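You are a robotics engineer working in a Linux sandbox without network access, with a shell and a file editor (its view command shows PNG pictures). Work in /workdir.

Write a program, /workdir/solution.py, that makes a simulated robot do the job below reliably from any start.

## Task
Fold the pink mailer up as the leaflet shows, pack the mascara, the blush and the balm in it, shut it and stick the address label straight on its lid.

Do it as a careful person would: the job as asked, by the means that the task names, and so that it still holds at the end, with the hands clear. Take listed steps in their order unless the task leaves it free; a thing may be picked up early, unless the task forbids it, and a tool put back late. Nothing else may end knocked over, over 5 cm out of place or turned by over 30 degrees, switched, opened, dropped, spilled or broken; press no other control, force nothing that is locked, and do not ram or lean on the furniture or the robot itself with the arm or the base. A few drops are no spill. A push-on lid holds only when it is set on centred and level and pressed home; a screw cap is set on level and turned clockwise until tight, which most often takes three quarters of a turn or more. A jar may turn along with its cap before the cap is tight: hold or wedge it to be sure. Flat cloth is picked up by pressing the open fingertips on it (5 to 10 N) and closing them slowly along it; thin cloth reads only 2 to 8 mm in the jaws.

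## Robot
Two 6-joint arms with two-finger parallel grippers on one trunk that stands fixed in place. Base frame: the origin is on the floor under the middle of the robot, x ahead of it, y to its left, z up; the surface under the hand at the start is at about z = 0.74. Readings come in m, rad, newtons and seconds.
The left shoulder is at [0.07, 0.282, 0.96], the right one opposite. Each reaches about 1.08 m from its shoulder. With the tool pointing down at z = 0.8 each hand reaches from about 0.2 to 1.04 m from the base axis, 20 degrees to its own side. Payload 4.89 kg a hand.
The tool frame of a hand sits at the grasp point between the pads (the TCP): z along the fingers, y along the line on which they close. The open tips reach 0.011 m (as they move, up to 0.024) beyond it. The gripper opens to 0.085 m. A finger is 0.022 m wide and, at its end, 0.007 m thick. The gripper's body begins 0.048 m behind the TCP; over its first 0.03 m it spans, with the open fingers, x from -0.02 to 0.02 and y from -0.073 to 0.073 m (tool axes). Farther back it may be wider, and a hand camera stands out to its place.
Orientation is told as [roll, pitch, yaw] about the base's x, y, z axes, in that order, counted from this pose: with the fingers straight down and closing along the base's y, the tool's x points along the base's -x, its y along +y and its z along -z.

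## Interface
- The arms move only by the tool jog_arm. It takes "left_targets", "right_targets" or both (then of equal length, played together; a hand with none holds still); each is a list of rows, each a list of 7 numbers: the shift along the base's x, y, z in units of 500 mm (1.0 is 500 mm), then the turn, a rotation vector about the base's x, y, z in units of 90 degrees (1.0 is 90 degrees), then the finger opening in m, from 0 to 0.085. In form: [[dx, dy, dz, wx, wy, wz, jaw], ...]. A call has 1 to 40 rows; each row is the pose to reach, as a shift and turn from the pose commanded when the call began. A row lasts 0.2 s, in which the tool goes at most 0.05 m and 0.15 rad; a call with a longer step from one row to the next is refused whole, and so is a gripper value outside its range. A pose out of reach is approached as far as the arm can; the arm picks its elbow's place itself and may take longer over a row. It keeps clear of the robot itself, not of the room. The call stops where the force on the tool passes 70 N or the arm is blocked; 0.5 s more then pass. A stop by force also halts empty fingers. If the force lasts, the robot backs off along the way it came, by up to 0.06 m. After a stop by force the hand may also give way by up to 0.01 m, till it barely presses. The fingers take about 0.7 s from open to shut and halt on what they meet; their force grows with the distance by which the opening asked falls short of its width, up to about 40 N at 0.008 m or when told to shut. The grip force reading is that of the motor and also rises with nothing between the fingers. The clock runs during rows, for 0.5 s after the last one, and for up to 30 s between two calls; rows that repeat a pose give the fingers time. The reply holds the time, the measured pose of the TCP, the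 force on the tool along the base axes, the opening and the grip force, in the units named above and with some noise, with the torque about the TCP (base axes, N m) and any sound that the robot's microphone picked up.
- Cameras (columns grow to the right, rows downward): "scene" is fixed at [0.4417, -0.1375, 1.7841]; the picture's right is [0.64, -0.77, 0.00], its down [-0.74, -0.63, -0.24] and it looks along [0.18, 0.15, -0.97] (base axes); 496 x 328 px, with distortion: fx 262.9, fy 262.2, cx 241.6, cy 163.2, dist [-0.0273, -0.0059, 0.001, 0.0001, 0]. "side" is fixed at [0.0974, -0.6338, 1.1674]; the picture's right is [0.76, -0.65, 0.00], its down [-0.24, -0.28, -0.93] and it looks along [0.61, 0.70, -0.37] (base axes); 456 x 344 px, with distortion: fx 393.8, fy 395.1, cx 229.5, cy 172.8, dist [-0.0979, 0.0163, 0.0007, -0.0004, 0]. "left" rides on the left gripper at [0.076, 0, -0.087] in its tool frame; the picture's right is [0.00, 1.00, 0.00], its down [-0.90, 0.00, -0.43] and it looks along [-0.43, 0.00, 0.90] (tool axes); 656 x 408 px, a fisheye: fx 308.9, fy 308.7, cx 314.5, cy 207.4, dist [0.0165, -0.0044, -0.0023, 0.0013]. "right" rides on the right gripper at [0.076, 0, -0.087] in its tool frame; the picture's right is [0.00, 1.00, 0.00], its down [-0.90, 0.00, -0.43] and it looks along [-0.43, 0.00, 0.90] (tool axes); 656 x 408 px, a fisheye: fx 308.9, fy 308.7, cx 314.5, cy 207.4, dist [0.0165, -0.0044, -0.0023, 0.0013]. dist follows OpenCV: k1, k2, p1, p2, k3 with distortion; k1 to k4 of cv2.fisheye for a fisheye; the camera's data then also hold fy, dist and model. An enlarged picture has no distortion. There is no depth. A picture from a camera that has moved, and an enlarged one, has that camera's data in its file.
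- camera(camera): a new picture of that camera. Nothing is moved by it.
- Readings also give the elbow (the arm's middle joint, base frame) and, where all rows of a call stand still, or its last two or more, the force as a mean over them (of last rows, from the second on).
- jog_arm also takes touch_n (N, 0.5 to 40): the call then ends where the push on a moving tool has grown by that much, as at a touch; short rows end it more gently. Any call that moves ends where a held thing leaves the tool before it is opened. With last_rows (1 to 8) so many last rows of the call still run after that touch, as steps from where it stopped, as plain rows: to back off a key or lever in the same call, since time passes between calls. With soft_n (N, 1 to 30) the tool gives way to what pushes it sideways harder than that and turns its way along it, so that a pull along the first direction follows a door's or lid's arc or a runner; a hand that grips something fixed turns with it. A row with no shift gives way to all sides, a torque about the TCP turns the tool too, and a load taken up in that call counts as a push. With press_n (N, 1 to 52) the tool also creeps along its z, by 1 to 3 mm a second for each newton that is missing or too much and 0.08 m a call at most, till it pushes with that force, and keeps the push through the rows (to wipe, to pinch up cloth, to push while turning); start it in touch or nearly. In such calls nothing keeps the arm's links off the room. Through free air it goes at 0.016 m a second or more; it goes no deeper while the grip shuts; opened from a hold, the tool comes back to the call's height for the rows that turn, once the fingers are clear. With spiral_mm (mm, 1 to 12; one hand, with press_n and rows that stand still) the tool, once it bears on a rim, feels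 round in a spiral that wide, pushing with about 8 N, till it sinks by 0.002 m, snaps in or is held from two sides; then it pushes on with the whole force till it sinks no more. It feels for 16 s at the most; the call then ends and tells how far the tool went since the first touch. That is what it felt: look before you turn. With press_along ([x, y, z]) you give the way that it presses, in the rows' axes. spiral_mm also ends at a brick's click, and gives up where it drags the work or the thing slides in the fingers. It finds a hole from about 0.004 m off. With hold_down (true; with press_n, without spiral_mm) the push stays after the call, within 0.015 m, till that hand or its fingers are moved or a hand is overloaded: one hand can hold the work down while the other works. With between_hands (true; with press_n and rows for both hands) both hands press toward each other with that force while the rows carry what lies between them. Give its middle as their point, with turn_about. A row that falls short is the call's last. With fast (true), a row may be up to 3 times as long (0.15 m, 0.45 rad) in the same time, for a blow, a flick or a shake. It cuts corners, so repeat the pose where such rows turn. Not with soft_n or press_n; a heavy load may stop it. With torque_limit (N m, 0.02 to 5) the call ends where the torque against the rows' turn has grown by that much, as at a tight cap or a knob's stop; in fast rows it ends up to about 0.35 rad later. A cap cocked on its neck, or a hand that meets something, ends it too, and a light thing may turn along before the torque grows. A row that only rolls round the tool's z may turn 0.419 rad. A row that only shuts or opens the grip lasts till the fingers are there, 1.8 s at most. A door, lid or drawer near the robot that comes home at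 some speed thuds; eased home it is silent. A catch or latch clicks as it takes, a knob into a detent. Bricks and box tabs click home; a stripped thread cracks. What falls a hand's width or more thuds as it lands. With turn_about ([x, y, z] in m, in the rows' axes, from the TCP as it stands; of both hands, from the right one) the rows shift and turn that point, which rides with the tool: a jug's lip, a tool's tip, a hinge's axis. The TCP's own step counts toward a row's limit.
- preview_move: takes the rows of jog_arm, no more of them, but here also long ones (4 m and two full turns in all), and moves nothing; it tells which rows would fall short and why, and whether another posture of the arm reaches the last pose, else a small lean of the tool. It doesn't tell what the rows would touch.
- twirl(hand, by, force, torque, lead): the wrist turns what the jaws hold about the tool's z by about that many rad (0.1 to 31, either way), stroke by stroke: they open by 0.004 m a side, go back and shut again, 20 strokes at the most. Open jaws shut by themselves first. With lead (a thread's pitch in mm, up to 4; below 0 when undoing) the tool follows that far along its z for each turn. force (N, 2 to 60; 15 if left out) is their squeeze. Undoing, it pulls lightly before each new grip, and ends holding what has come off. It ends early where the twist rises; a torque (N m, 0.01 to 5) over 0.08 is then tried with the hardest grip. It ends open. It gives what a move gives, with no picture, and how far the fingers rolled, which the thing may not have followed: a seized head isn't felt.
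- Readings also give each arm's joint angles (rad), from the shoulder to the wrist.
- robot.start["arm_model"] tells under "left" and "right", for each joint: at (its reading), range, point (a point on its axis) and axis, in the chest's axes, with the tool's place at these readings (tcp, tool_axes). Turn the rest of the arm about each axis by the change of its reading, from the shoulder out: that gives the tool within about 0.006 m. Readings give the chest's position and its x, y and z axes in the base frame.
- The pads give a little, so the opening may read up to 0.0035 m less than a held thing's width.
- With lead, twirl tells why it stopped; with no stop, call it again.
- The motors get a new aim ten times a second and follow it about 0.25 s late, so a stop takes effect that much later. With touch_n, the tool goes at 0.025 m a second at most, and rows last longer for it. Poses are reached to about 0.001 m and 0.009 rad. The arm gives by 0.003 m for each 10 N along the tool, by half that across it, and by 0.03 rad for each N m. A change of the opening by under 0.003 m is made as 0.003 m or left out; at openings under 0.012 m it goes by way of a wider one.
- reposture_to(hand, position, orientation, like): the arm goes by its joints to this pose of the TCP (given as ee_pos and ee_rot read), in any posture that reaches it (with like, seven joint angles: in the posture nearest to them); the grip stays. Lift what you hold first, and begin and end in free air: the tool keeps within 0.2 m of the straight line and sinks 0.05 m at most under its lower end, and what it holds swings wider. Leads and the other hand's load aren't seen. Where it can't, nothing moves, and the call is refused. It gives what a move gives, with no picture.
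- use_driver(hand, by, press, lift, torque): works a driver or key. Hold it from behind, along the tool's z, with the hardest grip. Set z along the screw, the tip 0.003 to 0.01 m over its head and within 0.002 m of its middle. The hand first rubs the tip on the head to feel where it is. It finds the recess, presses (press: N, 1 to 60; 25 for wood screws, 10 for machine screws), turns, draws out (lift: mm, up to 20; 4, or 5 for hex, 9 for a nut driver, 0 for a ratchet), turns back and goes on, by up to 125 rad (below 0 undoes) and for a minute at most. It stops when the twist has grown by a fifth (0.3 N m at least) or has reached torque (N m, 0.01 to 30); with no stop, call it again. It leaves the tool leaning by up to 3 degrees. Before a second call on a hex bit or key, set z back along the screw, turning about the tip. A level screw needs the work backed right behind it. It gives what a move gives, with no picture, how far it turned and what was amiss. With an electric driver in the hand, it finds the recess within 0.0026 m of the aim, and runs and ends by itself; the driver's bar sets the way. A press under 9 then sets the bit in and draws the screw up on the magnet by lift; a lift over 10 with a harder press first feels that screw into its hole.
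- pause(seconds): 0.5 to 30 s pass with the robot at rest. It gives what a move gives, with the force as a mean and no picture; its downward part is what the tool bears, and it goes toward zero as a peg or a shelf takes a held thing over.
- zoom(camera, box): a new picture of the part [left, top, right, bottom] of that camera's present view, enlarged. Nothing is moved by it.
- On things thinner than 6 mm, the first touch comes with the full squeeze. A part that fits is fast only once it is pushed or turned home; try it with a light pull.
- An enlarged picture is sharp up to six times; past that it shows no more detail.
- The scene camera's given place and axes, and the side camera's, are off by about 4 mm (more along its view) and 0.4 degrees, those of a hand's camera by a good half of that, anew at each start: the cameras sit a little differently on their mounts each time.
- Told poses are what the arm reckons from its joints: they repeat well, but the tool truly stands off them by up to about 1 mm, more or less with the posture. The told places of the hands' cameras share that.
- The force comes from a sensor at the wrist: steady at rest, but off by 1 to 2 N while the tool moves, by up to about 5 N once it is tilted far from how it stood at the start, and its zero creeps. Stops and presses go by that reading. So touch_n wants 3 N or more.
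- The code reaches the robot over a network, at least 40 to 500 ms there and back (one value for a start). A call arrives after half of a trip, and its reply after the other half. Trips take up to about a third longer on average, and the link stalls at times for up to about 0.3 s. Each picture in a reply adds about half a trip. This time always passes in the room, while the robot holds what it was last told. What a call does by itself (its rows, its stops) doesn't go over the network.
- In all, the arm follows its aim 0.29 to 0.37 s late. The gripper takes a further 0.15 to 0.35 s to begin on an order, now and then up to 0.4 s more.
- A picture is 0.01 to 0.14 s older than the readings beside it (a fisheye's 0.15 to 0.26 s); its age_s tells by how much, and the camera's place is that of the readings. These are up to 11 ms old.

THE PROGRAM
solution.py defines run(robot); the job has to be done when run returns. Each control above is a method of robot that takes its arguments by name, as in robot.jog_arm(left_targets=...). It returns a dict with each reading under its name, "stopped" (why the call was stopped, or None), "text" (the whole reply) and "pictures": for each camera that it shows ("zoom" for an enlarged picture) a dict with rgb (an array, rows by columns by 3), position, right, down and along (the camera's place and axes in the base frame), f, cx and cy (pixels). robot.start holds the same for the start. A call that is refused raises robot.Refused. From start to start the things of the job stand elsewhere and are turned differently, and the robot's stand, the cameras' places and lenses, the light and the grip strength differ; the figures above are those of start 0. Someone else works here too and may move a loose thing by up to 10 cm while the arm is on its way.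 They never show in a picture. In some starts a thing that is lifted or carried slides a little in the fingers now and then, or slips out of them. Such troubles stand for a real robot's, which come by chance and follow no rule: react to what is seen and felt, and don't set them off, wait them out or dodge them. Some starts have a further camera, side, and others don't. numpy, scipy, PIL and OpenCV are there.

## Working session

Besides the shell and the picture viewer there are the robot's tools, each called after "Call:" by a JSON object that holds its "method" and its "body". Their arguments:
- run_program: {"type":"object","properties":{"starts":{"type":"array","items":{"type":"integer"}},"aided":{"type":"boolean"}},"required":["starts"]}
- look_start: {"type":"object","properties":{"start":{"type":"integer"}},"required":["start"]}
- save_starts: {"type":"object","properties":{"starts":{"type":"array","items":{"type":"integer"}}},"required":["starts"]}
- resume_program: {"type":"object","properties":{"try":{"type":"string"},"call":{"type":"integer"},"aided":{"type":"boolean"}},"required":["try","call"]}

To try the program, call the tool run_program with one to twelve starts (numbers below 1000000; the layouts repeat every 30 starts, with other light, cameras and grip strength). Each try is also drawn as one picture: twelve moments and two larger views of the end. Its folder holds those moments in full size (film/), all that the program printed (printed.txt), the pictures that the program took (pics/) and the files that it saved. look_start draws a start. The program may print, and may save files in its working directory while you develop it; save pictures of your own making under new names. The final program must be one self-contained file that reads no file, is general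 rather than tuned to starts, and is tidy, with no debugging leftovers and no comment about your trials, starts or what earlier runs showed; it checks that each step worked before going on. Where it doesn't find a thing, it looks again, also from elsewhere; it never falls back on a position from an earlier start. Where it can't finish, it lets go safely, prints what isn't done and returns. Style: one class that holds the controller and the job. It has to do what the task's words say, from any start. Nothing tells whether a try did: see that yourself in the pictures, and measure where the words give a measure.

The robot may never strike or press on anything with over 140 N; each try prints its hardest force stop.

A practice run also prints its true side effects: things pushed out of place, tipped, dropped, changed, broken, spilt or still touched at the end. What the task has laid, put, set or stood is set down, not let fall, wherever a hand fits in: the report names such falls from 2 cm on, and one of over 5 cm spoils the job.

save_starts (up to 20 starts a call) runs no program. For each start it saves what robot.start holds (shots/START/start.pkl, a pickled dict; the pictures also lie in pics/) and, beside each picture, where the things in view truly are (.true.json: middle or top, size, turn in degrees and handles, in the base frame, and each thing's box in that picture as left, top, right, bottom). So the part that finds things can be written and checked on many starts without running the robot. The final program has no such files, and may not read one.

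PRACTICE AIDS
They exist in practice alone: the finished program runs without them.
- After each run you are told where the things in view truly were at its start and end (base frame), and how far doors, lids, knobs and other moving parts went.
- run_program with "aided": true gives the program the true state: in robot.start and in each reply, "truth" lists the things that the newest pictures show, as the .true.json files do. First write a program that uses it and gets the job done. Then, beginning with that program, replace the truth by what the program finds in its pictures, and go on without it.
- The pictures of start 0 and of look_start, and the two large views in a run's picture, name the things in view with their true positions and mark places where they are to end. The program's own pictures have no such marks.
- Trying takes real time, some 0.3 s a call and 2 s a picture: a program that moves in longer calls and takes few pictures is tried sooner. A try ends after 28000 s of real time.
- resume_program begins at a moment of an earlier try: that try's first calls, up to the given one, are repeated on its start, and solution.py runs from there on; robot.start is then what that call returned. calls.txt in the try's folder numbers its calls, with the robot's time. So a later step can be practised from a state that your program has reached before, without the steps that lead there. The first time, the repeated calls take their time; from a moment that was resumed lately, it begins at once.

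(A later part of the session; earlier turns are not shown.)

```bash
cd /workdir && cat src/c_vision.py src/d_layout.py
```

```text
    # ------------------------------------------------------------------ seeing

    def picture(self, camera):
        return self.developed(camera, self.robot.camera(camera=camera)["pictures"][camera])

    @staticmethod
    def developed(camera, shot):
        """Add a map for each colour that is looked for, scaled so that 1 is the threshold."""
        image = cv2.GaussianBlur(np.asarray(shot["rgb"], np.float32), (0, 0), 0.8) + 2
        pixels = image[::4, ::4].reshape(-1, 3)
        pixels = pixels[pixels.max(axis=1) < 250]
        chroma, cast = np.log(pixels[:, ::2] / pixels[:, 1:2]), np.zeros(2)
        for width in (0.2, 0.12, 0.06, 0.06):
            weight = pixels[:, 1] ** 2 * np.exp(-((chroma - cast) ** 2).sum(axis=1) / (2 * width ** 2))
            cast = weight @ chroma / weight.sum()
        red, green, blue = np.moveaxis(image / np.exp([cast[0], 0, cast[1]]).astype(np.float32), -1, 0)
        total = red + green + blue + 30
        light = green / np.float32(np.percentile(green, 80))
        pink = (red - green - 1.5 * np.maximum(green - blue, 0)) / total / 0.042
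        maps = {"light": light, "mailer": pink, "label": light / 0.55, "stuck label": 2 - pink,
                "mascara": np.minimum(red - green, green - blue) / total / 0.033,
                "blush": (green - np.maximum(red, blue)) / total / 0.025,
                "balm": (blue - np.maximum(red, green)) / total / 0.04}
        # The gap between the black fingers would pass for the label on its black feeder.
        maps["label"][int(shot["cy"] + 0.1 * shot["f"]):] = np.nan
        return {**shot, "camera": camera, "maps": maps, "eye": np.array(shot["position"]) * 1000,
                "axes": np.column_stack([shot["right"], shot["down"], shot["along"]])}

    def project(self, picture, points):
        mount = self.mounts[picture["camera"]]
        rays = (points - picture["eye"]) @ picture["axes"] - mount[:3]
        x, y, z = np.moveaxis(rays + np.cross(rays, np.radians(mount[3:])), -1, 0)
        if picture.get("model") == "fisheye":
            radius = np.maximum(np.hypot(x, y), 1e-6)
            angle = np.minimum(np.arctan2(radius, z), 1.6)
            scale = angle * np.polyval([*picture["dist"][::-1], 1], angle ** 2) / radius
            u, v = x * scale, y * scale
        else:
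            k1, k2, p1, p2, k3 = picture.get("dist", np.zeros(5))
            x, y = x / np.maximum(z, 1), y / np.maximum(z, 1)
            square = np.minimum(x * x + y * y, 2)
            scale = np.polyval([k3, k2, k1, 1], square)
            u = x * scale + 2 * p1 * x * y + p2 * (square + 2 * x * x)
            v = y * scale + 2 * p2 * x * y + p1 * (square + 2 * y * y)
        return np.stack([picture["f"] * u + picture["cx"], picture.get("fy", picture["f"]) * v + picture["cy"]], -1)

    @staticmethod
    def sample(image, pixels, beyond=np.nan):
        pixels = pixels.astype(np.float32)
        return cv2.remap(image, pixels[..., 0], pixels[..., 1], cv2.INTER_LINEAR, borderValue=beyond)

    @staticmethod
    def filled(shape, polygons):
        mask = np.zeros(shape, np.uint8)
        for polygon in polygons:
            cv2.fillPoly(mask, [np.round(polygon * 16).astype(np.int32)], 1, shift=4)
        return mask

    @staticmethod
    def mean_over(image, area):
        return cv2.filter2D(image, -1, np.float32(area / area.sum()), borderType=cv2.BORDER_REPLICATE)

    def faces(self, name, place, eye, folds=None):
        """Outlines, in the base frame, that together cover a thing as it is seen from eye."""
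        if name == "mailer":
            return self.mailer_faces(place, eye, folds or self.folds)
        if name not in ITEMS:
            return [to_base(place, rectangle(LABEL_SIZE, FEEDER_TOP if name == "label" else LID_TOP - 1))]
        length, width, height, _ = ITEMS[name]
        if length == width:
            rim = np.array([heading(a) * width / 2 for a in range(0, 360, 10)])
        else:
            rim = rectangle((width, length))
        return [to_base(place, rim + z * Z) for z in np.linspace(0, height, 4)]

    @staticmethod
    def mailer_faces(place, eye, folds):
        frames, faces = {None: (turn(Z, place[2]), to_base(place, np.zeros(3)))}, []
        for name, (parent, hinge, away, rim) in PANELS.items():
            axes, origin = frames[parent]
            folded = axes @ turn(np.cross(away, Z), folds[name])
            origin = origin + (axes - folded) @ hinge
            frames[name] = folded, origin
            face, normal = rim @ folded.T + origin, folded[:, 2]
            faces.append(face + 1.3 * normal * np.sign((eye - face[0]) @ normal))
        return faces

    def spot(self, name, pictures):
        """Search the whole table for a thing's shape and colour. Gives its rough place and how well it fits."""
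        cell = 4
        height = FEEDER_TOP if name == "label" else ITEMS[name][2] if name in ITEMS else 2
        rows, columns = np.mgrid[-520:600:cell, 280:1080:cell]
        grid = np.stack([columns, rows, np.full(rows.shape, TABLE_TOP + height)], -1)
        half = 75 if name == "mailer" else 30
        size = (2 * half + 1,) * 2
        bearings = BEARINGS.get(name, range(-180, 0, 10))
        if name == "mailer" and self.folds["back wall"] > 15:
            bearings = self.places[name][2] + np.arange(-40, 41, 5)
        best = (0, None)
        for picture in pictures:
            eye = picture["eye"]
            found = np.clip(self.sample(picture["maps"][name], self.project(picture, grid)) - 0.5, 0, 1)
            surely, maybe = np.nan_to_num(found), np.nan_to_num(found, nan=name == "label")
            near = self.places.get(name, eye)[:2] if name == "mailer" else eye[:2]
            for bearing in bearings:
                shadows = [eye + (face - eye) * (TABLE_TOP + height - eye[2]) / (face[:, 2:] - eye[2])
                           for face in self.faces(name, (*near, bearing), eye)]
                inside = self.filled(size, [(face[:, :2] - near) / cell + half for face in shadows])
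                if name == "label":
                    around = [self.filled(size, [to_base((0, 0, bearing), rim)[:, :2] / cell + half])
                              for rim in FEEDER_RIMS]
                else:
                    around = [cv2.dilate(inside, np.ones((9, 9), np.uint8)) > inside]
                score = self.mean_over(surely, inside) - np.max([self.mean_over(maybe, area) for area in around], 0)
                index = np.unravel_index(score.argmax(), score.shape)
                if score[index] > best[0]:
                    best = score[index], np.array([*grid[index][:2], bearing], float)
        return best[1], best[0]

    def edges(self, name, picture, faces, reach):
        """Match the outline of the faces with the nearest edges of the thing's colour in the picture.

        Gives the indices of the matched points, the edge and its normal at each, and how many were in view.
        """
        polygons = [self.project(picture, face) for face in faces]
        mask = self.filled(picture["maps"][name].shape, polygons).astype(np.float32)
        pixels = np.vstack(polygons)
        normals = np.vstack([np.roll(p, -1, axis=0) - np.roll(p, 1, axis=0) for p in polygons])[:, ::-1] * (1, -1)
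        normals /= np.linalg.norm(normals, axis=1, keepdims=True) + 1e-9
        ahead, behind = self.sample(mask, pixels[:, None] + normals[:, None] * [[2], [-2]]).T
        index = np.flatnonzero(np.abs(ahead - behind) > 0.9)
        if not len(index):
            return index, pixels[index], normals[index], 0
        pixels, normals = pixels[index], normals[index] * np.sign(behind - ahead)[index, None]
        offsets = np.arange(-reach - 4, reach + 5)
        rays = pixels[:, None] + normals[:, None] * offsets[:, None]
        colour = self.sample(picture["maps"][name], rays) - 1
        lit = self.sample(picture["maps"]["light"], rays) > (0.22 if name != "label" else 0)
        before, after = colour[:, 3:-4], colour[:, 4:-3]
        falls = ((before > 0) & (after <= 0) & (colour[:, 1:-6] > 0) & (colour[:, 6:-1] < 0) & (colour[:, 7:] < 0)
                 & lit[:, 7:])
        crossing = np.where(falls, offsets[3:-4] + before / np.where(falls, before - after, 1), np.inf)
        nearest = crossing[np.arange(len(index)), np.abs(crossing).argmin(axis=1)]
        hit = np.isfinite(nearest)
        in_view = (lit[:, reach + 8] & (lit[:, reach] | (colour[:, reach] > 0))) | hit
        return index[hit], pixels[hit] + normals[hit] * nearest[hit, None], normals[hit], in_view.sum()

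    def fit(self, name, faces, guess, spread, pictures, reaches=(24, 12, 6, 3)):
        """Adjust the values that faces(values, eye) takes until its outline lies on the edges in the pictures.

        Gives the values and the share of the outline in view that lies on an edge.
        """
        guess, spread = np.array(guess, float), np.array(spread, float)
        values = guess

        def misses(values, matches):
            return np.concatenate([
                ((self.project(picture, np.vstack(faces(values, picture["eye"]))[index]) - edge) * normal).sum(1)
                for picture, (index, edge, normal, _) in zip(pictures, matches)])

        def errors(values, matches, scale):
            miss = misses(values, matches) / scale
            return np.r_[np.sign(miss) * np.sqrt(np.log1p(miss ** 2)), 2 * (values - guess) / spread]

        for reach in reaches:
            matches = [self.edges(name, picture, faces(values, picture["eye"]), reach) for picture in pictures]
            values = least_squares(errors, values, x_scale=spread, max_nfev=8, args=(matches, reach / 3)).x
        in_view = sum(match[3] for match in matches)
        return values, (np.abs(misses(values, matches)) < 2).sum() / max(in_view, 30)

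    def measure(self, name, place, pictures):
        return self.fit(name, partial(self.faces, name), place, [10, 10, 10], pictures, (14, 7, 3))

    def read_fold(self, panel, pictures):
        """Take for a crease the angle at which the mailer covers the pink in the pictures best."""
        def agreement(angle):
            total = -3 * abs(angle - self.folds[panel])
            for picture in pictures:
                maps = picture["maps"]
                faces = self.faces("mailer", self.places["mailer"], picture["eye"], {**self.folds, panel: angle})
                mask = self.filled(maps["light"].shape, [self.project(picture, face) for face in faces]) > 0
                pink = maps["mailer"][mask] > 1
                total += pink.sum() - (~pink & (maps["light"][mask] > 0.22)).sum()
            return total

        self.folds[panel] = max([self.folds[panel], *range(-39 if panel == "lid" else 1, 102, 10)], key=agreement)

    def read_mailer(self, pictures, doubtful):
        """Read the doubtful creases roughly, then fit the place and all loose creases. Tells how well they fit."""
        def faces(values, eye):
            return self.faces("mailer", values[:3], eye, {**self.folds, **dict(zip(panels, values[3:]))})

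        for panel in doubtful:
            self.read_fold(panel, pictures)
        panels = [panel for panel, angle in self.folds.items() if angle not in (0, 90)]
        guess = [*self.places["mailer"], *(self.folds[panel] for panel in panels)]
        values, share = self.fit("mailer", faces, guess, [30, 30, 15] + [6] * len(panels), pictures)
        self.places["mailer"] = values[:3]
        self.folds.update(zip(panels, values[3:]))
        return share

    def view_mailer(self, cam=None):
        """Pictures from both hands, from high above the mailer's left and right; of a shut one, from its front."""
        middle = PIVOT if self.folds["lid"] < 60 else -70 * Y
        place = (*to_base(self.places["mailer"], middle)[:2], FACING)
        self.rise()
        self.move({hand: self.pose((sign * (115 if cam is None else 150), 0, HIGH), cam or OUTWARD[hand], jaw=85,
                                   place=place) for hand, sign in SIDE.items()}, rest=2)
        return [self.picture(hand) for hand in SIDE]

    def expect(self, folds):
        """Note the angles at which a step is meant to leave creases; the next look checks them."""
        self.folds.update(folds)
        self.unchecked += [panel for panel in folds if panel not in self.unchecked]

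    def look(self):
        """Measure where the mailer is and how its creases stand, unless nothing has moved since the last look."""
        if self.reply is self.last_look[0]:
            return self.last_look[1]
        place, folds = self.places["mailer"], dict(self.folds)
        for least, lost in ((0.7, False), (0.65, True), (0.55, False), (0.55, True)):
            if lost:
                with suppress(RuntimeError):
                    self.search("mailer")
            pictures = self.view_mailer()
            if self.unchecked:
                # A first round finds the place, so that a shift is not taken for a bent crease.
                self.read_mailer(pictures, self.unchecked)
                self.folds = dict(folds)
            for doubtful in (self.unchecked, 2 * list(PANELS)[1:]):
                if self.read_mailer(pictures, doubtful) > least:
                    self.unchecked, self.last_look = [], (self.reply, pictures)
                    return pictures
            self.places["mailer"], self.folds = place, dict(folds)
        raise RuntimeError("the mailer does not look as expected")

    def folded(self, least, *panels):
        self.look()
        return all(self.folds[panel] >= least for panel in panels)

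    def search(self, *names):
        """Find things roughly, with the fixed camera and with the hands out to the sides."""
        self.rise()
        for x in (700, 820, 520):
            self.move({hand: self.pose((sign * 330, 0, 330), jaw=85, place=(x, 0, FACING))
                       for hand, sign in SIDE.items()}, rest=2)
            pictures = [self.picture(camera) for camera in self.mounts]
            for name in names:
                place, score = self.spot(name, {"mailer": pictures[:1], "label": pictures[1:]}.get(name, pictures))
                if score > 0.45:
                    self.places[name] = place
                    names = [other for other in names if other != name]
            if not names:
                return
        raise RuntimeError("not found: " + ", ".join(names))

    def locate(self, name):
        """Measure a cosmetic or the label from close by. Gives the hand that then hovers over it."""
        for attempt in range(4):
            before = self.places[name]
            hand = "left" if before[1] > self.work_y else "right"
            y, height = (45, 210) if name == "label" else (-40, 105)
            # Glare can wash a colour out, so each further look is from another side.
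            bearing = (before[2], FACING + 45 * SIDE[hand], FACING, before[2])[attempt]
            self.make_way()
            self.move({hand: [self.pose((0, y, z), jaw=85, place=(*before[:2], bearing)) for z in (HIGH, height)]},
                      rest=2)
            picture = self.picture(hand)
            place, score = self.spot(name, [picture])
            if score < 0.4:
                self.search(name)
                continue
            self.places[name], share = self.measure(name, place, [picture])
            if share > 0.3 and np.linalg.norm(self.places[name][:2] - before[:2]) < 30:
                return hand
        raise RuntimeError(f"the {name} cannot be made out")

    def calibrate(self, pictures):
        """Learn from several views of the flat mailer how the hand cameras sit on their mounts."""
        def faces(values, eye):
            self.mounts.update(left=values[3:9], right=values[9:])
            return self.faces("mailer", values[:3], eye)

        guess = [*self.places["mailer"], *np.zeros(12)]
        values, share = self.fit("mailer", faces, guess, [30, 30, 15] + [2, 2, 2, 0.2, 0.2, 0.2] * 2, pictures)
        good = share > 0.7
        self.mounts.update(left=values[3:9] * good, right=values[9:] * good)
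        self.places["mailer"] = values[:3]
        return good

    def find_table_edge(self, pictures):
        """The table's front edge runs along y; the floor in front of it is darker."""
        xs, ys = np.arange(300, 620), np.arange(-400, 450, 5)
        grid = np.stack([*np.meshgrid(xs, ys), np.full((len(ys), len(xs)), TABLE_TOP)], -1)
        steps = []
        for picture in pictures:
            pixels = self.project(picture, grid)
            light = np.log(self.sample(picture["maps"]["light"], pixels))
            light[(light < np.log(0.15)) | (self.sample(picture["maps"]["mailer"], pixels) > 0.5)] = np.nan
            steps.append(light[:, 4:] - light[:, :-4])
        steps = np.vstack(steps)
        seen = np.isfinite(steps).sum(axis=0) > 40
        profile = np.zeros(len(seen))
        profile[seen] = np.nanmedian(steps[:, seen], axis=0)
        if profile.max() < 0.08:
            raise RuntimeError("the table's edge is not in view")
        peak = np.flatnonzero(profile > 0.6 * profile.max())
        peak = peak[peak > peak[-1] - 8]
        return np.average(xs[2:-2][peak], weights=profile[peak])


    # ------------------------------------------------------------------ making room

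    def survey(self):
        self.search("mailer", "label", *ITEMS)
        pictures = self.view_mailer(cam=-90) + self.view_mailer()
        if not self.calibrate(pictures):
            raise RuntimeError("the flat mailer cannot be made out")
        edge = self.find_table_edge(pictures)
        self.locate("label")
        self.table_edge = edge
        feeder = self.feeder()
        gap = cKDTree(to_base(self.places["mailer"], FLAT)[:, :2]).query(feeder)[0].min()
        for self.work_y in WORK_Y:
            beside_hand = feeder[feeder[:, 0] < edge + 200, 1] > self.work_y - 290
            if not beside_hand.any() and self.sweep().query(feeder)[0].min() > min(20, gap - 3):
                break

    def feeder(self):
        rim = np.vstack([rectangle(FEEDER_SIZE, y=FEEDER_BEHIND_LABEL), rectangle(LABEL_SIZE)])
        return to_base(self.places["label"], rim)[:, :2]

    def sweep(self):
        """Points of the table that the flat mailer passes over on its way to the work place."""
        place = self.places["mailer"]
        start, end = to_base(place, PIVOT)[:2], np.array([self.table_edge + FRONT_DEPTH + PIVOT[1], self.work_y])
        spin = wrap(FACING - place[2])
        route = [(*middle, place[2]) for middle in np.linspace(start, end, 20)]
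        route += [(*end, place[2] + part) for part in np.linspace(0, spin, 40)]
        route += [(end[0] - back, end[1], FACING) for back in range(0, FRONT_DEPTH - SIDES_DEPTH, 10)]
        return cKDTree(np.vstack([to_base(stop, FLAT - PIVOT)[:, :2] for stop in route]))

    def room(self, name, points):
        """By how much a cosmetic at these points would clear the mailer's way, the work and the feeder."""
        radius = np.hypot(*ITEMS[name][:2]) / 2
        return np.min([self.sweep().query(points)[0] - radius - 10,
                       np.abs(points[..., 1] - self.work_y) - radius - 195,
                       cKDTree(self.feeder()).query(points)[0] - 60], axis=0)

    def crowded(self):
        """The cosmetics that lie in the way, the outermost first."""
        names = [name for name in ITEMS if self.room(name, self.places[name][:2]) < 0]
        return sorted(names, key=lambda name: -abs(self.places[name][1] - self.work_y))

    def parking_place(self, name):
        """The nearest free place on the same side of the work."""
        start = self.places[name][:2]
        ys = np.arange(self.work_y + 200, self.work_y + 371, 10) if start[1] > self.work_y else np.arange(-430, 0, 10)
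        spots = np.stack(np.meshgrid(self.table_edge + np.arange(70, 401, 10), ys), -1).reshape(-1, 2)
        others = cKDTree([self.places[other][:2] for other in ITEMS if other != name])
        room = np.minimum(self.room(name, spots), others.query(spots)[0] - 115)
        best = np.argmax(np.minimum(room, 15) - 0.05 * np.linalg.norm(spots - start, axis=1))
        return np.array([*spots[best], self.places[name][2]])

    def grasp(self, name):
        """Take hold of a cosmetic where it lies. Gives the hand and its lean, which is away from the feeder."""
        hand = self.locate(name)
        place, (length, width, _, _) = self.places[name], ITEMS[name]
        feeder = self.feeder()
        gap, nearest = cKDTree(feeder).query(place[:2])
        lean = (-90, 0)
        if length == width and gap < 100:
            x, y = place[:2] - feeder[nearest]
            away = np.degrees(np.arctan2(y, x))
            place[2] = FACING + wrap(away, 180)
            lean = (away - place[2], np.interp(gap, [35, 60], [20, 0]))
        low = GRIP_HEIGHT + 11 * sin(lean[1])
        over = [self.pose(heading(lean[0]) * z * sin(lean[1]) + (low + z) * Z, lean=lean, jaw=width + 24, place=place)
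                for z in (100, 20, 0)]
        self.move({hand: over[:2]}, rest=1)
        if self.move({hand: over[2]}, touch_n=5):
            raise RuntimeError(f"the fingers came down on the {name}")
        self.move({hand: self.pose(low * Z, lean=lean, jaw=width - 2.5, place=place)}, rest=3)
        if abs(self.width(hand) - width) > 4 or self.reply[f"{hand}_grasp_force"] < 4:
            raise RuntimeError(f"the {name} is not in the fingers")
        if length > width:
            pictures = [self.picture(hand)]
            held, score = self.spot(name, pictures)
            if score > 0.45 and np.linalg.norm(self.measure(name, held, pictures)[0][:2] - place[:2]) > 8:
                raise RuntimeError(f"the {name} is not held by its middle")
        return hand, lean

    def set_down(self, hand, name, pose):
        self.move({hand: pose}, step=15, rest=1, touch_n=5, carrying=True)
        self.grip([hand], ITEMS[name][1] + 5)

    def carry_height(self, start, end):
        """A cosmetic is carried low, unless its way leads past the feeder."""
        way = np.linspace(start[:2], end[:2], 30)
        return FEEDER_TOP + 25 if cKDTree(self.feeder()).query(way)[0].min() < 70 else 35

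    def make_room(self):
        for name in self.crowded():
            hand, lean = self.grasp(name)
            start, goal, jaw = self.places[name], self.parking_place(name), self.jaw[hand]
            low, high = GRIP_HEIGHT + 11 * sin(lean[1]), self.carry_height(start, goal)
            self.move({hand: [self.pose(z * Z, lean=lean, jaw=jaw, place=place)
                              for place, z in ((start, high), (goal, high), (goal, low + 9))]}, step=25, carrying=True)
            self.set_down(hand, name, self.pose(low * Z, lean=lean, jaw=jaw, place=goal))
            self.places[name] = goal

    def slide(self, goal):
        """Drag the mailer toward the goal under two fingertips. They slip a little, so they go a little farther."""
        flat = self.folds["back wall"] < 15
        pivot, radius, lean = (PIVOT, 125, 8) if flat else (12 * Y, 170, 15)
        if max(self.folds[f"{hand} outer wall"] for hand in SIDE) > FLAP_REST:
            pivot, radius, lean = 5 * Y, 52, 20
        place = self.places["mailer"]
        start, end = to_base(place, pivot)[:2], to_base(goal, pivot)[:2]
        most = STROKE if flat and np.linalg.norm(end - start) < 30 else 5
        spin = np.clip(wrap(goal[2] - place[2]) * 1.15, -most, most)
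        low = 5.4 * sin(lean) - 1.8

        def tips(part, z):
            frame = (*(start + (end - start) * part), FACING + spin * (part - 0.55))
            return {hand: self.pose((sign * radius, 0, z), lean=(OUTWARD[hand], lean), jaw=0, place=frame)
                    for hand, sign in SIDE.items()}

        self.make_way()
        self.move(tips(0, 150))
        self.move(tips(0, 10), rest=1)
        self.move(tips(0, low), step=4, rest=1)
        stops = [tips(part, low) for part in np.linspace(0, 1.1, 11)[1:]]
        self.move({hand: [stop[hand] for stop in stops] for hand in SIDE}, step=15, rest=1)
        self.move(tips(1.1, 30), rest=1)
        bearing = place[2] + spin / 1.15
        self.places["mailer"] = np.array([*to_base((*end, bearing), -pivot)[:2], bearing])

    def bring(self, x, slack=1):
        """Slide the mailer until it faces the robot with the middle of its base at x."""
        goal = np.array([x, self.work_y, FACING])
        for _ in range(10):
            self.look()
            miss = self.places["mailer"] - goal
            if np.all(np.abs([*miss[:2], wrap(miss[2])]) < slack * np.array([3.5, 12, 2])):
                return
            self.slide(goal)
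        raise RuntimeError("the mailer does not slide into place")
```

```bash
cd /workdir && cat src/e_fold.py
```

```text
    # ------------------------------------------------------------------ folding

    def edge_y(self, x):
        """Where the table's edge runs under the mailer, at its X."""
        place = self.places["mailer"]
        return (place[0] + x * cos(place[2]) - self.table_edge) / sin(place[2])

    def fold_front_wall(self):
        """The wall juts out over the table's edge; a finger comes up under it and bends it well past upright."""
        def push(angle):
            lean = np.interp(angle, [30, 90], [25, 0])
            along, behind = forward(90 - angle), forward(-angle)
            corner = np.array([-28, -61.5, 1.2]) - 1.2 * behind - 5.5 * forward(lean - 90)
            if angle > 90:
                return self.pose(corner + 51 * along, cam=180)
            depth = np.interp(angle, [0, 90], [24, 12])
            return self.pose(corner + 62.5 * along - depth * forward(lean), cam=180, lean=(-90, lean))

        self.bring(self.table_edge + FRONT_DEPTH)
        self.make_way()
        self.hold_down("right", 5, 40, lean=(90, 20), cam=0)
        self.expect({"front wall": 70})
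        self.move({"left": [self.pose((-150, -130, 140), jaw=0)]
                   + [self.pose(tip, 180, (-90, 25)) for tip in ((-28, -155, 40), (-28, -145, -38))]})
        self.move({"left": [push(angle) for angle in range(-12, 140, 6)]}, step=20, rest=2)
        self.move({"left": [push(120), push(100), self.pose((-28, -75, 100), 180), self.pose((-200, -60, 200))]})
        self.let_go("right")

    def raise_back_wall(self):
        """Tip the mailer over the table's edge, get a finger under its raised lid and bend the back wall up."""
        lean = (180, 52)

        def tip_over(z, tilt, x=0, y=0):
            return self.pose((x, self.edge_y(0) + y, z), lean=(-90, tilt), jaw=0)

        def push(angle):
            gap = 1.5 + 13 * sin(angle) + max(31 * cos(angle), -9 * cos(angle))
            return self.pose(np.array([-122, 61.5, 1.2]) + 137 * forward(angle - 90) - gap * forward(angle), 0, lean)

        self.bring(self.table_edge + SIDES_DEPTH)
        self.make_way()
        self.expect({"back wall": 35, "left lid wing": 15})
        self.move({"left": [self.pose((-170, 100, 140), -45, (180, 25), jaw=0), self.pose((-185, 190, 50), 0, lean)],
                   "right": [tip_over(150, 0, x=60), tip_over(60, 0)]})
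        self.move({"right": tip_over(10, 0)})
        self.move({"right": tip_over(-5, 0)}, step=5, rest=1)
        self.move({"right": tip_over(-5, 22)}, swing=0.05, rest=1)
        self.move({"left": [self.pose((-170, 192, 13), 0, lean), self.pose((-122, 192, 13), 0, lean), push(20)]})
        self.move({"right": [tip_over(-5, 10), tip_over(30, 10)]}, step=10, swing=0.05)
        self.move({"right": tip_over(30, 15, -20, 40)})
        self.move({"right": tip_over(-3, 15, -20, 40)}, step=8, rest=1)
        self.move({"left": [push(angle) for angle in np.linspace(20, 98, 10)]}, rest=2)
        self.move({"left": [push(angle) for angle in np.linspace(95, 40, 5)]})
        self.move({"left": [self.pose((-185, 190, 65), 0, lean), self.pose((-220, 150, 200), -45, (180, 25))],
                   "right": tip_over(100, 10, y=20)})

    def push_lid(self, angle):
        """Pose of the left hand behind the end of the straight lid, with the back wall at this angle."""
        lean = np.interp(angle, [40, 80], [13, 0])
        reach = 240 * forward(angle - 90) - 22 * forward(-lean) if angle < 90 else 218 * forward(angle - 90)
        tip = np.array([0, 61.5, 1.2]) + reach - 1.5 * forward(angle) + 11 * forward(-90 - lean)
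        return self.pose(tip, lean=(90, lean), jaw=0)

    def fold_back_wall(self):
        start = self.folds["back wall"] - 8
        behind = 61.5 + 240 * cos(start) + 25
        self.make_way()
        self.expect({"back wall": 66})
        self.move({"left": [self.pose((x, behind, 240 * sin(start) + z), jaw=0) for x, z in ((-190, 90), (0, 90), (0, 0))]})
        self.hold_down("right", 158, 12, lean=(0, 42))
        self.move({"left": [self.push_lid(angle) for angle in np.linspace(start, 142, 22)]}, rest=2)
        self.move({"left": [self.push_lid(angle) for angle in np.linspace(142, 58, 8)]})
        self.rise(["left"])
        self.let_go("right")

    def fold_ears(self, hand):
        """Bend in both ears on a hand's side, while the other hand pins the base."""
        sign = SIDE[hand]

        def at(tip, end):
            # At the back ear the hand also leans forward, away from the lid's wing.
            return self.pose(tip, lean=(OUTWARD[hand] - sign * 15 * (end > 0), 40), jaw=0)

        def push(end, wall, angle):
            up, inward = forward(end * (wall - 90)), forward(end * wall)
            along, normal = sign * X * cos(angle) + inward * sin(angle), inward * cos(angle) - sign * X * sin(angle)
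            spot = np.array([sign * 99.5, end * 61.5, 1.2]) + 36 * up + 38 * along
            pad = np.abs(turn(Z, self.places["mailer"][2]) @ normal @ at(spot, end)[1]) @ (11, 5.4, 0)
            return at(spot - normal * (1.5 + pad), end)

        if self.places["mailer"][0] < EARS_X - 12:
            self.bring(EARS_X)
        self.make_way()
        self.hold_down(OTHER[hand], -sign * 30, 15, lean=(OUTWARD[OTHER[hand]], 20))
        self.move({hand: at((sign * 190, 0, 110), 0)})
        for end, name in ((-1, "front"), (1, "back")):
            wall = self.folds[f"{name} wall"]
            if self.folds[f"{hand} {name} ear"] < EAR_REST:
                self.expect({f"{hand} {name} ear": 70})
                near = [at((sign * x, end * y, z), end) for x, y, z in ((185, 60, 70), (170, 120, 45))]
                self.move({hand: near + [push(end, wall, angle) for angle in (-30, *range(-10, 141, 10))]}, rest=2)
                self.move({hand: [push(end, wall, angle) for angle in range(120, 50, -20)]
                           + [at((sign * 170, end * 45, 60), end)]})
        self.let_go(OTHER[hand])

    def pin_base(self, hand):
        """Pin the base from one side, leaving room for the other hand on the opposite side wall."""
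        self.make_way()
        self.hold_down(hand, SIDE[hand] * 30, -5, lean=(OUTWARD[hand], 22), cam=OUTWARD[hand])

    def lift_flap(self, hand, top):
        """Path that takes a finger under a side flap and up to top; a flat flap is met beyond the table's edge."""
        sign = SIDE[hand]
        y = np.clip(self.edge_y(sign * 215) - 22, -56, -44)

        def under(angle):
            lean = np.interp(angle, [10, 75], [35, 10])
            depth = np.interp(angle, [75, 95], [28, 40])
            x = 103 + 134 * cos(angle) + 1.5 * sin(angle) - depth * sin(lean) + 13 * cos(lean)
            z = 1.2 + 134 * sin(angle) - 1.5 * cos(angle) - depth * cos(lean) - 13 * sin(lean)
            part = np.interp(angle, [30, 70], [0, 1])
            return self.pose((sign * x, y + part * (-20 - y), z), lean=(OUTWARD[hand] - sign * 10 * part, lean), jaw=0)

        above, beside, below = (self.pose((sign * x, y, z), lean=(OUTWARD[hand], 35), jaw=0)
                                for x, z in ((230, 170), (265, 40), (255, -45)))
        rest = self.folds[f"{hand} outer wall"]
        if rest < FLAP_REST:
            return [above, beside, below, *map(under, (-8, 0, 8, *range(15, top + 1, 5)))]
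        return [above, beside, *map(under, np.linspace(np.clip(rest - 12, 15, 40), top, 11))]

    def raise_flap(self, hand):
        """Crease a side flap upward, so that it will not jam against the ears once these stand upright."""
        if abs(self.edge_y(SIDE[hand] * 215) + SIDES_DEPTH) > 12:
            self.bring(self.table_edge + SIDES_DEPTH)
        path = self.lift_flap(hand, 95)
        self.pin_base(OTHER[hand])
        self.expect({f"{hand} outer wall": 40})
        self.move({hand: path + path[-5:-14:-4] + path[:1]})
        self.let_go(OTHER[hand])

    def roll_pose(self, hand, outer, curl):
        """Open hand whose outer finger stays behind the outer wall while the inner one draws the inner wall down.

        outer is the outer wall's angle and curl that of the inner wall against it.
        """
        def ray(angle):
            return np.array([cos(angle), sin(angle)])

        top = outer + min(99, curl * np.interp(curl, [60, 125], [0.6, 0.8]))
        reach = np.interp(curl, [80, 140, 160, 180], [42, 55, 56, 51])
        x, z = ((103, 1.2) + 63.5 * ray(outer) + 6.5 * ray(top) + reach * ray(outer + curl)
                + 1.5 * ray(outer + curl - 90) + (np.interp(curl, [70, 100], [5, 0]), 0))
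        jaw = np.clip(104.7 - x, 9.5, 64) if curl > 85 else 64
        return self.pose((SIDE[hand] * (x + jaw / 2), 20, z + 11 * sin(ROLL_LEAN)), lean=(-90, ROLL_LEAN), jaw=jaw)

    def draw_walls_upright(self, hand):
        """Stand the front and back walls up by drawing the slanted top edges of a hand's ears together.

        The two edges lie farther apart than the hand opens, so the back one is fetched first.
        """
        def grab(wall, lift):
            """Distance from the box's middle, and height, of the finger that lies on an ear."""
            return np.array([55.5 - 43.5 * sin(wall) + 51.5 * cos(wall), 43.5 * cos(wall) + 51.5 * sin(wall) + lift])

        def at(x, back, front):
            span = (back[0] + front[0], back[1] - front[1])
            tip = (SIDE[hand] * x, (back[0] - front[0]) / 2, (back[1] + front[1]) / 2)
            tilt = np.degrees(np.arctan2(span[1], span[0]))
            return self.pose(tip, OUTWARD[hand], (-90, tilt), min(83, np.hypot(*span)))

        back, front = (np.clip(self.folds[f"{end} wall"], 50, 70) for end in ("back", "front"))
        x = 103 + 45 * cos(np.mean([self.folds[f"{hand} {end} ear"] for end in ("back", "front")]))
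        waiting = np.array([81 - grab(back, 0)[0], 76])
        fetch = [at(x, grab(back, -3), waiting), at(x, grab(back + 7, -3), (waiting + grab(front, 9)) / 2),
                 at(x, grab(back + 14, -3), grab(front, 7)), at(x, grab(back + 14, -3), grab(front, -3))]
        # The ears are also drawn inward, or they would press the side flap down.
        squeeze = [at(x - inward, grab(b, -4), grab(f, -5)) for inward, b, f in
                   np.linspace((0, back + 14, front), (18, 87, 85), 5)[1:]]
        self.move({hand: [at(x, grab(back, z), waiting + (0, z)) for z in (55, 8)]}, rest=1)
        self.expect({"front wall": 88, "back wall": 88, f"{hand} front ear": 84, f"{hand} back ear": 84})
        self.move({hand: fetch + squeeze}, step=2, rest=1)

    def lock_side(self, hand):
        """Stand a side wall up, roll its inner wall over the ears and press its tabs into their slots."""
        helper = OTHER[hand]
        first = self.folds[f"{helper} outer wall"] < 80
        if first and self.edge_y(0) > 15 - LOCK_DEPTH:
            self.bring(self.table_edge + LOCK_DEPTH, slack=3)
        path = self.lift_flap(hand, 70)
        self.pin_base(helper)
        self.expect({f"{hand} outer wall": 90, f"{hand} wall top": 90, f"{hand} inner wall": 90})
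        self.move({hand: path + [self.roll_pose(hand, *angles)
                                 for angles in ((80, 15), (86, 28), (88, 40), (88, 52), (90, 65), (90, 80))]})
        self.let_go(helper)
        self.move({helper: self.raised(helper, 70)})
        if first:
            self.draw_walls_upright(helper)
        for curls in ((95, 110, 125), (135, 145, 152, 158, 164), (170, 175, 180)):
            self.move({hand: [self.roll_pose(hand, 90, curl) for curl in curls]}, step=4)
            if self.load(hand) > 14 and curls[-1] < 180:
                raise RuntimeError("the inner wall does not roll in")
        self.folds.update({f"{hand} front ear": 90, f"{hand} back ear": 90})
        self.seat_tabs(hand, 2 if first else 4)

    def seat_tabs(self, hand, clicks):
        """Straddle the doubled wall and press on it with the palm, until so many tabs have clicked home in all."""
        def at(z, jaw):
            return self.pose((SIDE[hand] * 99.8, 20, z), lean=(-90, ROLL_LEAN), jaw=jaw)

        for depth in (3, -4, -9, -13):
            # A pinch lines the tabs up with their slots; it is eased again, or its friction takes up the push.
            for _ in range(TRIES):
                self.grip([hand], 4, rest=4)
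                lined_up = self.width(hand) < 10.5
                self.grip([hand], 10.5, rest=3)
                if lined_up:
                    break
            self.move({hand: at(depth, 10.5)}, step=3, rest=2)
            if self.clicks >= clicks:
                break
        self.grip([hand], 14, rest=3)
        self.move({hand: at(22, 14)}, rest=1)
        self.grip([hand], 50)
        self.move({hand: [at(100, 50), self.pose((SIDE[hand] * 170, -30, 160))]})
        self.let_go(OTHER[hand])
        if self.clicks < clicks:
            raise RuntimeError("the tabs did not click home")

    def locked(self, hand, clicks):
        return self.folded(80, f"{hand} outer wall") and self.clicks >= clicks
```

```bash
cd /workdir && cat src/f_close.py; cat tmp/build.py; cat tmp/dev.py
```

```text
    # ------------------------------------------------------------------ packing and shutting

    def move_mailer(self, goal):
        """Pinch the left wall and slide the box to the goal; the hand keeps hold of it."""
        def pinch(z, jaw, place=None):
            return self.pose((-99.7, -22, z), jaw=jaw, place=place)

        self.make_way()
        self.move({"left": [pinch(150, 35), pinch(80, 35)]}, rest=1)
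        if self.move({"left": pinch(38, 35)}, touch_n=6):
            raise RuntimeError("the fingers came down on the wall")
        self.grip(["left"], 0)
        if not 6 < self.width("left") < 14:
            raise RuntimeError("the wall is not in the fingers")
        self.move({"left": pinch(38, 0, goal)}, step=20, rest=1, carrying=True)
        self.places["mailer"] = np.array(goal, float)

    def crease_tuck(self):
        """Bend the tuck flap far over, and the lid back so that the box stays open for packing."""
        def pinch(lid, tuck, out=27, jaw=0):
            tip = LID_HINGE + LID_LENGTH * forward(lid) + out * forward(lid + tuck) + 45 * X
            return self.oriented(tip, forward(lid + tuck), X, jaw)

        self.move_mailer((PACK_X, self.work_y, FACING))
        lid, tuck = self.folds["back wall"] - 90 + self.folds["lid"], self.folds["tuck flap"]
        self.move({"right": [self.pose((200, 20, HIGH + 20), -45), pinch(lid, tuck, 85, 60), pinch(lid, tuck, 27, 60)]})
        self.move({"right": pinch(lid, tuck)}, rest=2)
        if self.width("right") < 0.5:
            raise RuntimeError("the tuck flap is not in the fingers")
        self.expect({"lid": -24, "tuck flap": 65})
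        self.move({"right": [pinch(*angles) for angles in np.linspace((lid, tuck), (-55, 128), 13)]}, step=12, rest=1)
        self.move({"right": [pinch(*angles) for angles in np.linspace((-55, 128), (-27, 66), 6)]}, step=15)
        self.grip(SIDE, 32)
        self.move({"right": [pinch(-27, 66, 85, 32), self.pose((200, 0, 260), -45)], "left": self.raised("left", 110)})

    def packed(self, name):
        """Whether a cosmetic is seen lying on the floor of the box."""
        pictures = self.look()
        length, width, height, _ = ITEMS[name]
        x, y = np.meshgrid(np.arange(-92, 93, 2), np.arange(-56, 57, 2))
        floor = to_base(self.places["mailer"], np.stack([x, y, np.full(x.shape, height + 3)], -1))
        seen = [self.sample(picture["maps"][name], self.project(picture, floor)) > 1 for picture in pictures]
        return 4 * np.any(seen, axis=0).sum() > 0.4 * length * width

    def pack(self, name):
        hand, lean = self.grasp(name)
        _, width, _, (x, y) = ITEMS[name]
        jaw, tilt = self.jaw[hand], x / 55 * 13

        def over(z):
            return self.pose((x, y, z), lean=(180, tilt), jaw=jaw)

        beside = self.pose((SIDE[hand] * 190, -40, 120), jaw=jaw)
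        self.move({hand: [self.raised(hand, 110), beside, over(110), over(40)]}, carrying=True)
        self.set_down(hand, name, over(3.2 + GRIP_HEIGHT + width / 2 * abs(sin(tilt))))
        jaw = self.jaw[hand]
        self.move({hand: [over(130), self.pose((SIDE[hand] * 190, -40, 150), jaw=jaw)]})

    def wing_pose(self, hand, lid, wing, out=0, jaw=0):
        """Pose for pinching a lid wing, with the lid tipped forward by lid and the wing bent by wing."""
        across = SIDE[hand] * X * cos(wing) + forward(lid + 90) * sin(wing)
        wrist = forward(lid) * cos(35) + across * sin(35)
        tip = LID_HINGE + SIDE[hand] * 93 * X + 72 * forward(lid) + 33 * across + out * wrist
        return self.oriented(tip, wrist, across, jaw)

    def straddle_pose(self, lid, tuck, out=0):
        """Open hand across the lid's front corner, one finger on the lid and one on the tuck flap."""
        corner = LID_HINGE + LID_LENGTH * forward(lid) + 25 * X
        on_lid = corner - 35 * forward(lid) - 1.5 * forward(lid + 90)
        on_tuck = corner + 35 * forward(lid + tuck) - 1.5 * forward(lid + tuck + 90)
        wrist = forward(lid + tuck / 2 - 90)
        return self.oriented((on_lid + on_tuck) / 2 + out * wrist, wrist, X, np.linalg.norm(on_tuck - on_lid))

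    def push_lid_pose(self, lid, jaw=64, lean=0):
        spot = LID_HINGE + 84 * forward(lid) + 25 * X - 1.5 * forward(lid + 90)
        return self.oriented(spot + jaw / 2 * forward(lean + 90), forward(lean), X, jaw)

    def shut_lid(self):
        """Both hands fold the wings in and start the lid down; then one guides the tuck flap in and presses."""
        lid, tuck = self.folds["back wall"] - 90 + self.folds["lid"], self.folds["tuck flap"]
        wings = {hand: self.folds[f"{hand} lid wing"] for hand in SIDE}
        self.make_way()
        self.move({hand: [self.pose((sign * 230, 0, 230), -90 + sign * 45, jaw=50),
                          self.wing_pose(hand, lid, wings[hand], 70, 50), self.wing_pose(hand, lid, wings[hand], 0, 50)]
                   for hand, sign in SIDE.items()})
        self.move({hand: self.wing_pose(hand, lid, wings[hand]) for hand in SIDE}, rest=2)
        if min(map(self.width, SIDE)) < 0.5:
            raise RuntimeError("a wing is not in the fingers")
        self.expect({"lid": 90, "tuck flap": 90, "left lid wing": 90, "right lid wing": 90})
        self.move({hand: [self.wing_pose(hand, lid, wing) for wing in np.linspace(wings[hand], 100, 8)]
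                   for hand in SIDE})
        self.move({hand: [self.wing_pose(hand, angle, 100) for angle in np.linspace(lid, HANDOVER, 10)]
                   for hand in SIDE}, step=12)
        self.move({"right": self.wing_pose("right", HANDOVER, 96, 0, 16)}, rest=2)
        self.move({"right": [self.wing_pose("right", HANDOVER, 96, 45, 16), self.pose((150, -70, 200), lean=(-90, 30)),
                             self.pose((110, -30, 250), -45), self.straddle_pose(HANDOVER, tuck, 60),
                             self.straddle_pose(HANDOVER, tuck)]})
        self.move({"left": self.wing_pose("left", HANDOVER, 96, 0, 16)}, rest=2)
        self.move({"left": [self.wing_pose("left", HANDOVER, 96, 45, 16), self.pose((-190, -80, 170), lean=(-90, 30))]})
        self.move({"right": [self.straddle_pose(*angles) for angles in (
            (42, 68), (47, 74), (52, 84), (55, 95), (57, 105), (59, 112), (62, 112), (65, 112), (68, 110), (71, 106))]},
            step=10, rest=1)
        self.move({"right": [self.push_lid_pose(72, 55, 25), self.push_lid_pose(74, 64, 12)]}, step=10)
        self.move({"right": [self.push_lid_pose(angle) for angle in (80, 86, 89, 91, 93)]}, step=6, rest=1)

    # ------------------------------------------------------------------ labelling

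    def label_pose(self, y, z, jaw=0, place=None):
        """Right hand laid nearly flat, to hold the label's front edge by its faces."""
        axes = turn(X, -28) @ turn(Z, self.twist)
        return self.oriented((0, y, z), axes @ -Y, axes @ X, jaw, place)

    def take_label(self):
        """Pinch the label's jutting edge, squarely or, where the arm would meet the robot, from one side."""
        self.locate("label")
        feeder = self.places["label"]
        for self.twist in (0, -15, -30, 15):
            path = [self.pose((0, -100, 170), -45, (-90, 30), 30, feeder),
                    *(self.label_pose(y, z, 30, feeder) for y, z in ((-85, 125), (-70, 81), (-LABEL_PINCH, 81)))]
            if "fall short" not in self.robot.preview_move(right_targets=self.targets("right", path))["text"]:
                break
        else:
            raise RuntimeError("the label is out of reach")
        self.move({"right": path[:2]})
        if self.move({"right": path[2:]}, rest=1, touch_n=6):
            raise RuntimeError("the hand met the feeder")
        self.grip(["right"], 0)
        self.move({"right": [self.label_pose(y, z, place=feeder) for y, z in ((-38, 88), (-45, 105), (-65, 150))]},
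                  step=8, carrying=True)

    def aim_label(self):
        """Hold the label over the lid and see how it sits in the fingers. Gives the frame to lay it straight in."""
        mailer, tip = self.places["mailer"], np.array([0, -25, 130])

        def faces(values, eye):
            x, y, spin, droop = values
            sheet = rectangle(LABEL_SIZE) @ turn(Z, spin).T + (x, y + LABEL_PINCH, 0)
            return [to_base(mailer, tip + sheet @ turn(X, -droop).T)]

        self.move({"right": [self.label_pose(tip[1], z) for z in (150, tip[2])]}, carrying=True)
        self.move({"left": self.pose((-70, 0, HIGH), 180, jaw=85)}, rest=2)
        values, share = self.fit("stuck label", faces, [0, 0, 0, 36], [10, 10, 10, 4], [self.picture("left")])
        if share > 0.4:
            bearing = mailer[2] - values[2]
            return (*to_base((*mailer[:2], bearing), (-values[0], -values[1], 0))[:2], bearing)
        if self.width("right") < 0.1:
            raise RuntimeError("the label is not in the fingers")
        return mailer

    def stick_label(self):
        """Draw the label off its feeder, lay it on the lid from its far edge on, and pin it before letting go."""
        self.look()
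        self.take_label()
        hold = partial(self.label_pose, place=self.aim_label())
        self.move({"left": [self.pose((-160, 20, z), 180, (180, 30), jaw=0) for z in (230, 110)]})
        self.move({"right": [hold(y, z) for y, z in ((-22, 118), (-25, 105), (-31, 90), (-34, 76))]},
                  step=8, carrying=True)
        self.move({"left": [self.pose((x, 35, z), 180, (140, 25), jaw=0) for x, z in ((-60, 100), (0, 85), (0, 74))]})
        self.move({"left": self.raised("left", 0)}, rest=6, press_n=10, press_along=[0, 0, -1], hold_down=True)
        self.move({"right": hold(-31, 82, 13)}, rest=2)
        self.move({"right": hold(-60, 82, 13)}, step=6)
        self.move({"right": [hold(-100, 110, 13), self.pose((220, -40, 200))]})
        self.let_go("left")

    def labelled(self):
        """Whether the label is seen on the lid."""
        pictures = self.look()
        x, y = np.meshgrid(np.arange(-85, 86, 2), np.arange(-50, 51, 2))
        lid = to_base(self.places["mailer"], np.stack([x, y, np.full(x.shape, LID_TOP)], -1))
        white = [self.sample(picture["maps"]["stuck label"], self.project(picture, lid)) > 1 for picture in pictures]
        return 4 * np.all(white, axis=0).sum() > 0.5 * np.prod(LABEL_SIZE)

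    def smooth_label(self):
        """Press the label on all over, which also presses the lid home."""
        self.make_way()
        self.move({"left": self.pose((0, 0, 150), jaw=0)})
        for x, y in ((0, 0), (-33, 33), (33, 33), (33, -33), (0, -33), (-33, -33)):
            self.move({"left": [self.pose((x, y, z), jaw=0) for z in (80, 72)]})
            self.move({"left": self.pose((x, y, 52), jaw=0)}, step=4, touch_n=10)
            self.move({"left": self.pose((x, y, 80), jaw=0)})
        self.smoothed = True

    # ------------------------------------------------------------------ the job

    def plan(self):
        """The steps in their order: what is to be done, how, and how to tell that it is done."""
        steps = [
            ("find everything", self.survey, lambda: self.table_edge is not None),
            ("make room for the mailer", self.make_room, lambda: not self.crowded()),
            ("fold the front wall up", self.fold_front_wall, partial(self.folded, 58, "front wall")),
            ("raise the back wall", self.raise_back_wall, partial(self.folded, 22, "back wall")),
            ("fold the back wall up", self.fold_back_wall, partial(self.folded, 58, "back wall"))]
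        steps += [(f"fold the {hand} ears in", partial(self.fold_ears, hand),
                   partial(self.folded, EAR_REST, f"{hand} front ear", f"{hand} back ear")) for hand in ("right", "left")]
        steps += [(f"raise the {hand} flap", partial(self.raise_flap, hand),
                   partial(self.folded, FLAP_REST + 8, f"{hand} outer wall")) for hand in SIDE]
        # The left wing is already bent a little; it clears the left flap only while the lid still leans back.
        steps += [(f"lock the {hand} side wall", partial(self.lock_side, hand), partial(self.locked, hand, clicks))
                  for hand, clicks in (("left", 2), ("right", 4))]
        steps += [("crease the tuck flap", self.crease_tuck, partial(self.folded, 45, "tuck flap"))]
        steps += [(f"pack the {name}", partial(self.pack, name), partial(self.packed, name)) for name in ITEMS]
        steps += [
            ("shut the lid", self.shut_lid, partial(self.folded, 80, "lid", "tuck flap", "left lid wing", "right lid wing")),
            ("lay the label on the lid", self.stick_label, self.labelled),
            ("press the label on", self.smooth_label, lambda: self.smoothed)]
        return steps

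    def achieve(self, title, action, done):
        for _ in range(TRIES):
            if done():
                return
            try:
                action()
            except (RuntimeError, self.robot.Refused) as trouble:
                print(f"Could not {title}: {trouble}")
                self.back_off()
        if not done():
            raise RuntimeError(f"no success in {TRIES} tries")

    def run(self):
        steps = self.plan()
        for index, step in enumerate(steps):
            try:
                self.achieve(*step)
            except (RuntimeError, self.robot.Refused) as trouble:
                print(f"Giving up ({trouble}). Not done: " + "; ".join(title for title, *_ in steps[index:]))
                break
        with suppress(RuntimeError, self.robot.Refused):
            self.back_off()


def run(robot):
    MailerJob(robot).run()
"""build.py final | dev [LAST] | resume RUN CALL [LAST]"""
import sys,glob,pickle
src=''.join(open(f).read() for f in sorted(glob.glob('/workdir/src/*.py')))
a=sys.argv[1:]
if a[0]!='final':
    state,first,last,call=None,'','',0
    if a[0]=='resume':
        d=f'/workdir/runs/{a[1]}'; call=int(a[2]); state=open(f'{d}/state_{call}.pkl','rb').read(); first=a[4] if len(a)>4 else pickle.loads(state)[0]; last=a[3] if len(a)>3 else ''
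        print(d,first)
    elif len(a)>1: last=a[1]
    src+=f"\nSTATE={state!r}\nFIRST={first!r}\nLAST={last!r}\nCALL0={call}\n"+open('/workdir/tmp/dev.py').read()
compile(src,'s','exec'); open('/workdir/solution.py','w').write(src)


# ======================= DEV ONLY =======================
import pickle, time, traceback
class Spy:
    def __init__(s, robot): s.r=robot; s.start=robot.start; s.Refused=robot.Refused; s.n=CALL0; s.truth={}; s.log=open('log.txt','w'); s.job=None
    def __getattr__(s, name):
        f=getattr(s.r,name)
        def call(**k):
            s.n+=1
            r=f(**k)
            for t in r.get('truth') or []: s.truth[t['name']]=t
            j=s.job; t=f"{s.n} {name} t={r.get('t',0):.0f} "+"<".join([fr.name+":"+str(fr.lineno) for fr in traceback.extract_stack()[-2:-6:-1] if fr.name not in("move","achieve","run","act")][:2])
            if name=='jog_arm' and 'mailer' in j.places:
                old,j.reply=j.reply,r
                for h in SIDE:
                    if h+'_targets' in k or np.linalg.norm(r[h+'_wrist_force'])>3: t+=f" {h[0].upper()}{np.round(j.fingertip(h)).astype(int).tolist()} F{np.round(np.array(r[h+'_wrist_force'])@turn(Z,j.places['mailer'][2])).astype(int).tolist()} w{j.width(h):.1f} g{r[h+'_grasp_force']:.0f}".replace(', ',',')
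                j.reply=old
                if r['stopped']: t+=' STOP '+r['stopped'][:110]
                t+=' '.join(re.findall(r'heard:.*',r['text']))
                if 'short' in r['text']: t+=' '+' '.join(l[:150] for l in r['text'].split('\n') if 'short' in l)
                t+=' | '+s.folds()
            if name!='camera': s.log.write(t+'\n'); s.log.flush()
            return r
        return call
    def folds(s):
        o=[]; m=s.truth.get('pink mailer')
        if m: o.append(f"M{m['centre'][0]*1000:.0f},{m['centre'][1]*1000:.0f},{m['yaw']:.0f}"+(f" tilt{m['tilt']}" if m['tilt'] else ''))
        for p in PANELS:
            t=s.truth.get('pink mailer '+p)
            if t and 'now' in t and abs(t['now'])>2 and abs(t['now']-90)>1.5: o.append(f"{short(p)}={t['now']:.0f}")
        return ' '.join(o)
def short(p): return ''.join(w[0] for w in p.split()[:-1]).upper()+p.split()[-1][:4]
class Dev(MailerJob):
    def say(s,*a): s.robot.log.write('## '+' '.join(map(str,a))+'\n')
    def state(s): return {k:getattr(s,k) for k in vars(s) if k not in('robot','reply','last_look')}
    def read_mailer(s,pictures,doubtful):
        share=super().read_mailer(pictures,doubtful); panels=[p for p,a in s.folds.items() if a not in (0,90)]; T=s.robot.truth; p=s.places['mailer']; m=T.get('pink mailer')
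        o=f"look share {share:.2f} at {np.round(p,1).tolist()}"
        if m: o+=f" err {p[0]-m['centre'][0]*1000:.1f},{p[1]-m['centre'][1]*1000:.1f},{wrap(p[2]-m['yaw']):.1f}"
        for n in PANELS:
            tr=T.get('pink mailer '+n,{}).get('now')
            if n in panels or (tr is not None and abs(tr-s.folds[n])>6): o+=f" {short(n)} {s.folds[n]:.0f}"+(f"/{tr:.0f}" if tr is not None else '')
        s.say(o); return share
    def locate(s,name):
        h=super().locate(name); t=s.robot.truth.get({'label':'address label'}.get(name,name)); p=s.places[name]
        s.say('locate',name,np.round(p,1),*([f"err {p[0]-t['centre'][0]*1000:.1f},{p[1]-t['centre'][1]*1000:.1f},{wrap(p[2]-t['yaw'],90):.1f}"] if t else [])); return h
    def spot(s,name,pictures):
        p,sc=super().spot(name,pictures); s.say('spot',name,p,round(float(sc),2)); return p,sc
    def measure(s,name,place,pictures):
        p,sh=super().measure(name,place,pictures); s.say('measure',name,np.round(p-place,1),round(sh,2)); return p,sh
    def calibrate(s,p):
        g=super().calibrate(p); s.say('calib',g,{k:np.round(v,2).tolist() for k,v in s.mounts.items()}); return g
    def survey(s):
        super().survey(); s.say('edge',s.table_edge,'work_y',s.work_y)
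    def fit(s,name,faces,guess,spread,pictures,*a):
        v,sh=super().fit(name,faces,guess,spread,pictures,*a)
        if name=='stuck label':
            s.say('held label',np.round(v,1),round(sh,2),s.robot.truth.get('address label'))
            im=np.ascontiguousarray(pictures[0]['rgb'][...,::-1])
            for q in s.project(pictures[0],faces(v,None)[0]): cv2.circle(im,(int(q[0]),int(q[1])),1,(0,255,0),-1)
            cv2.imwrite('held.png',im)
        return v,sh
    def plan(s):
        steps=super().plan(); names=[t for t,*_ in steps]
        a=[i for i,t in enumerate(names) if FIRST in t][0]; b=[i for i,t in enumerate(names) if LAST in t][-1]
        return steps[a:b+1]
    def achieve(s,title,action,done):
        def act():
            s.say('STEP',title,'call',s.robot.n); pickle.dump((title,s.state()),open(f'state_{s.robot.n}.pkl','wb')); action()
        super().achieve(title,act,done)
def run(robot):
    spy=Spy(robot); j=spy.job=Dev(spy); t0=time.time()
    if STATE: vars(j).update(pickle.loads(STATE)[1])
    j.run()
    print(f"calls {spy.n} t={j.reply['t']:.0f} real {time.time()-t0:.0f}s",spy.folds())
```

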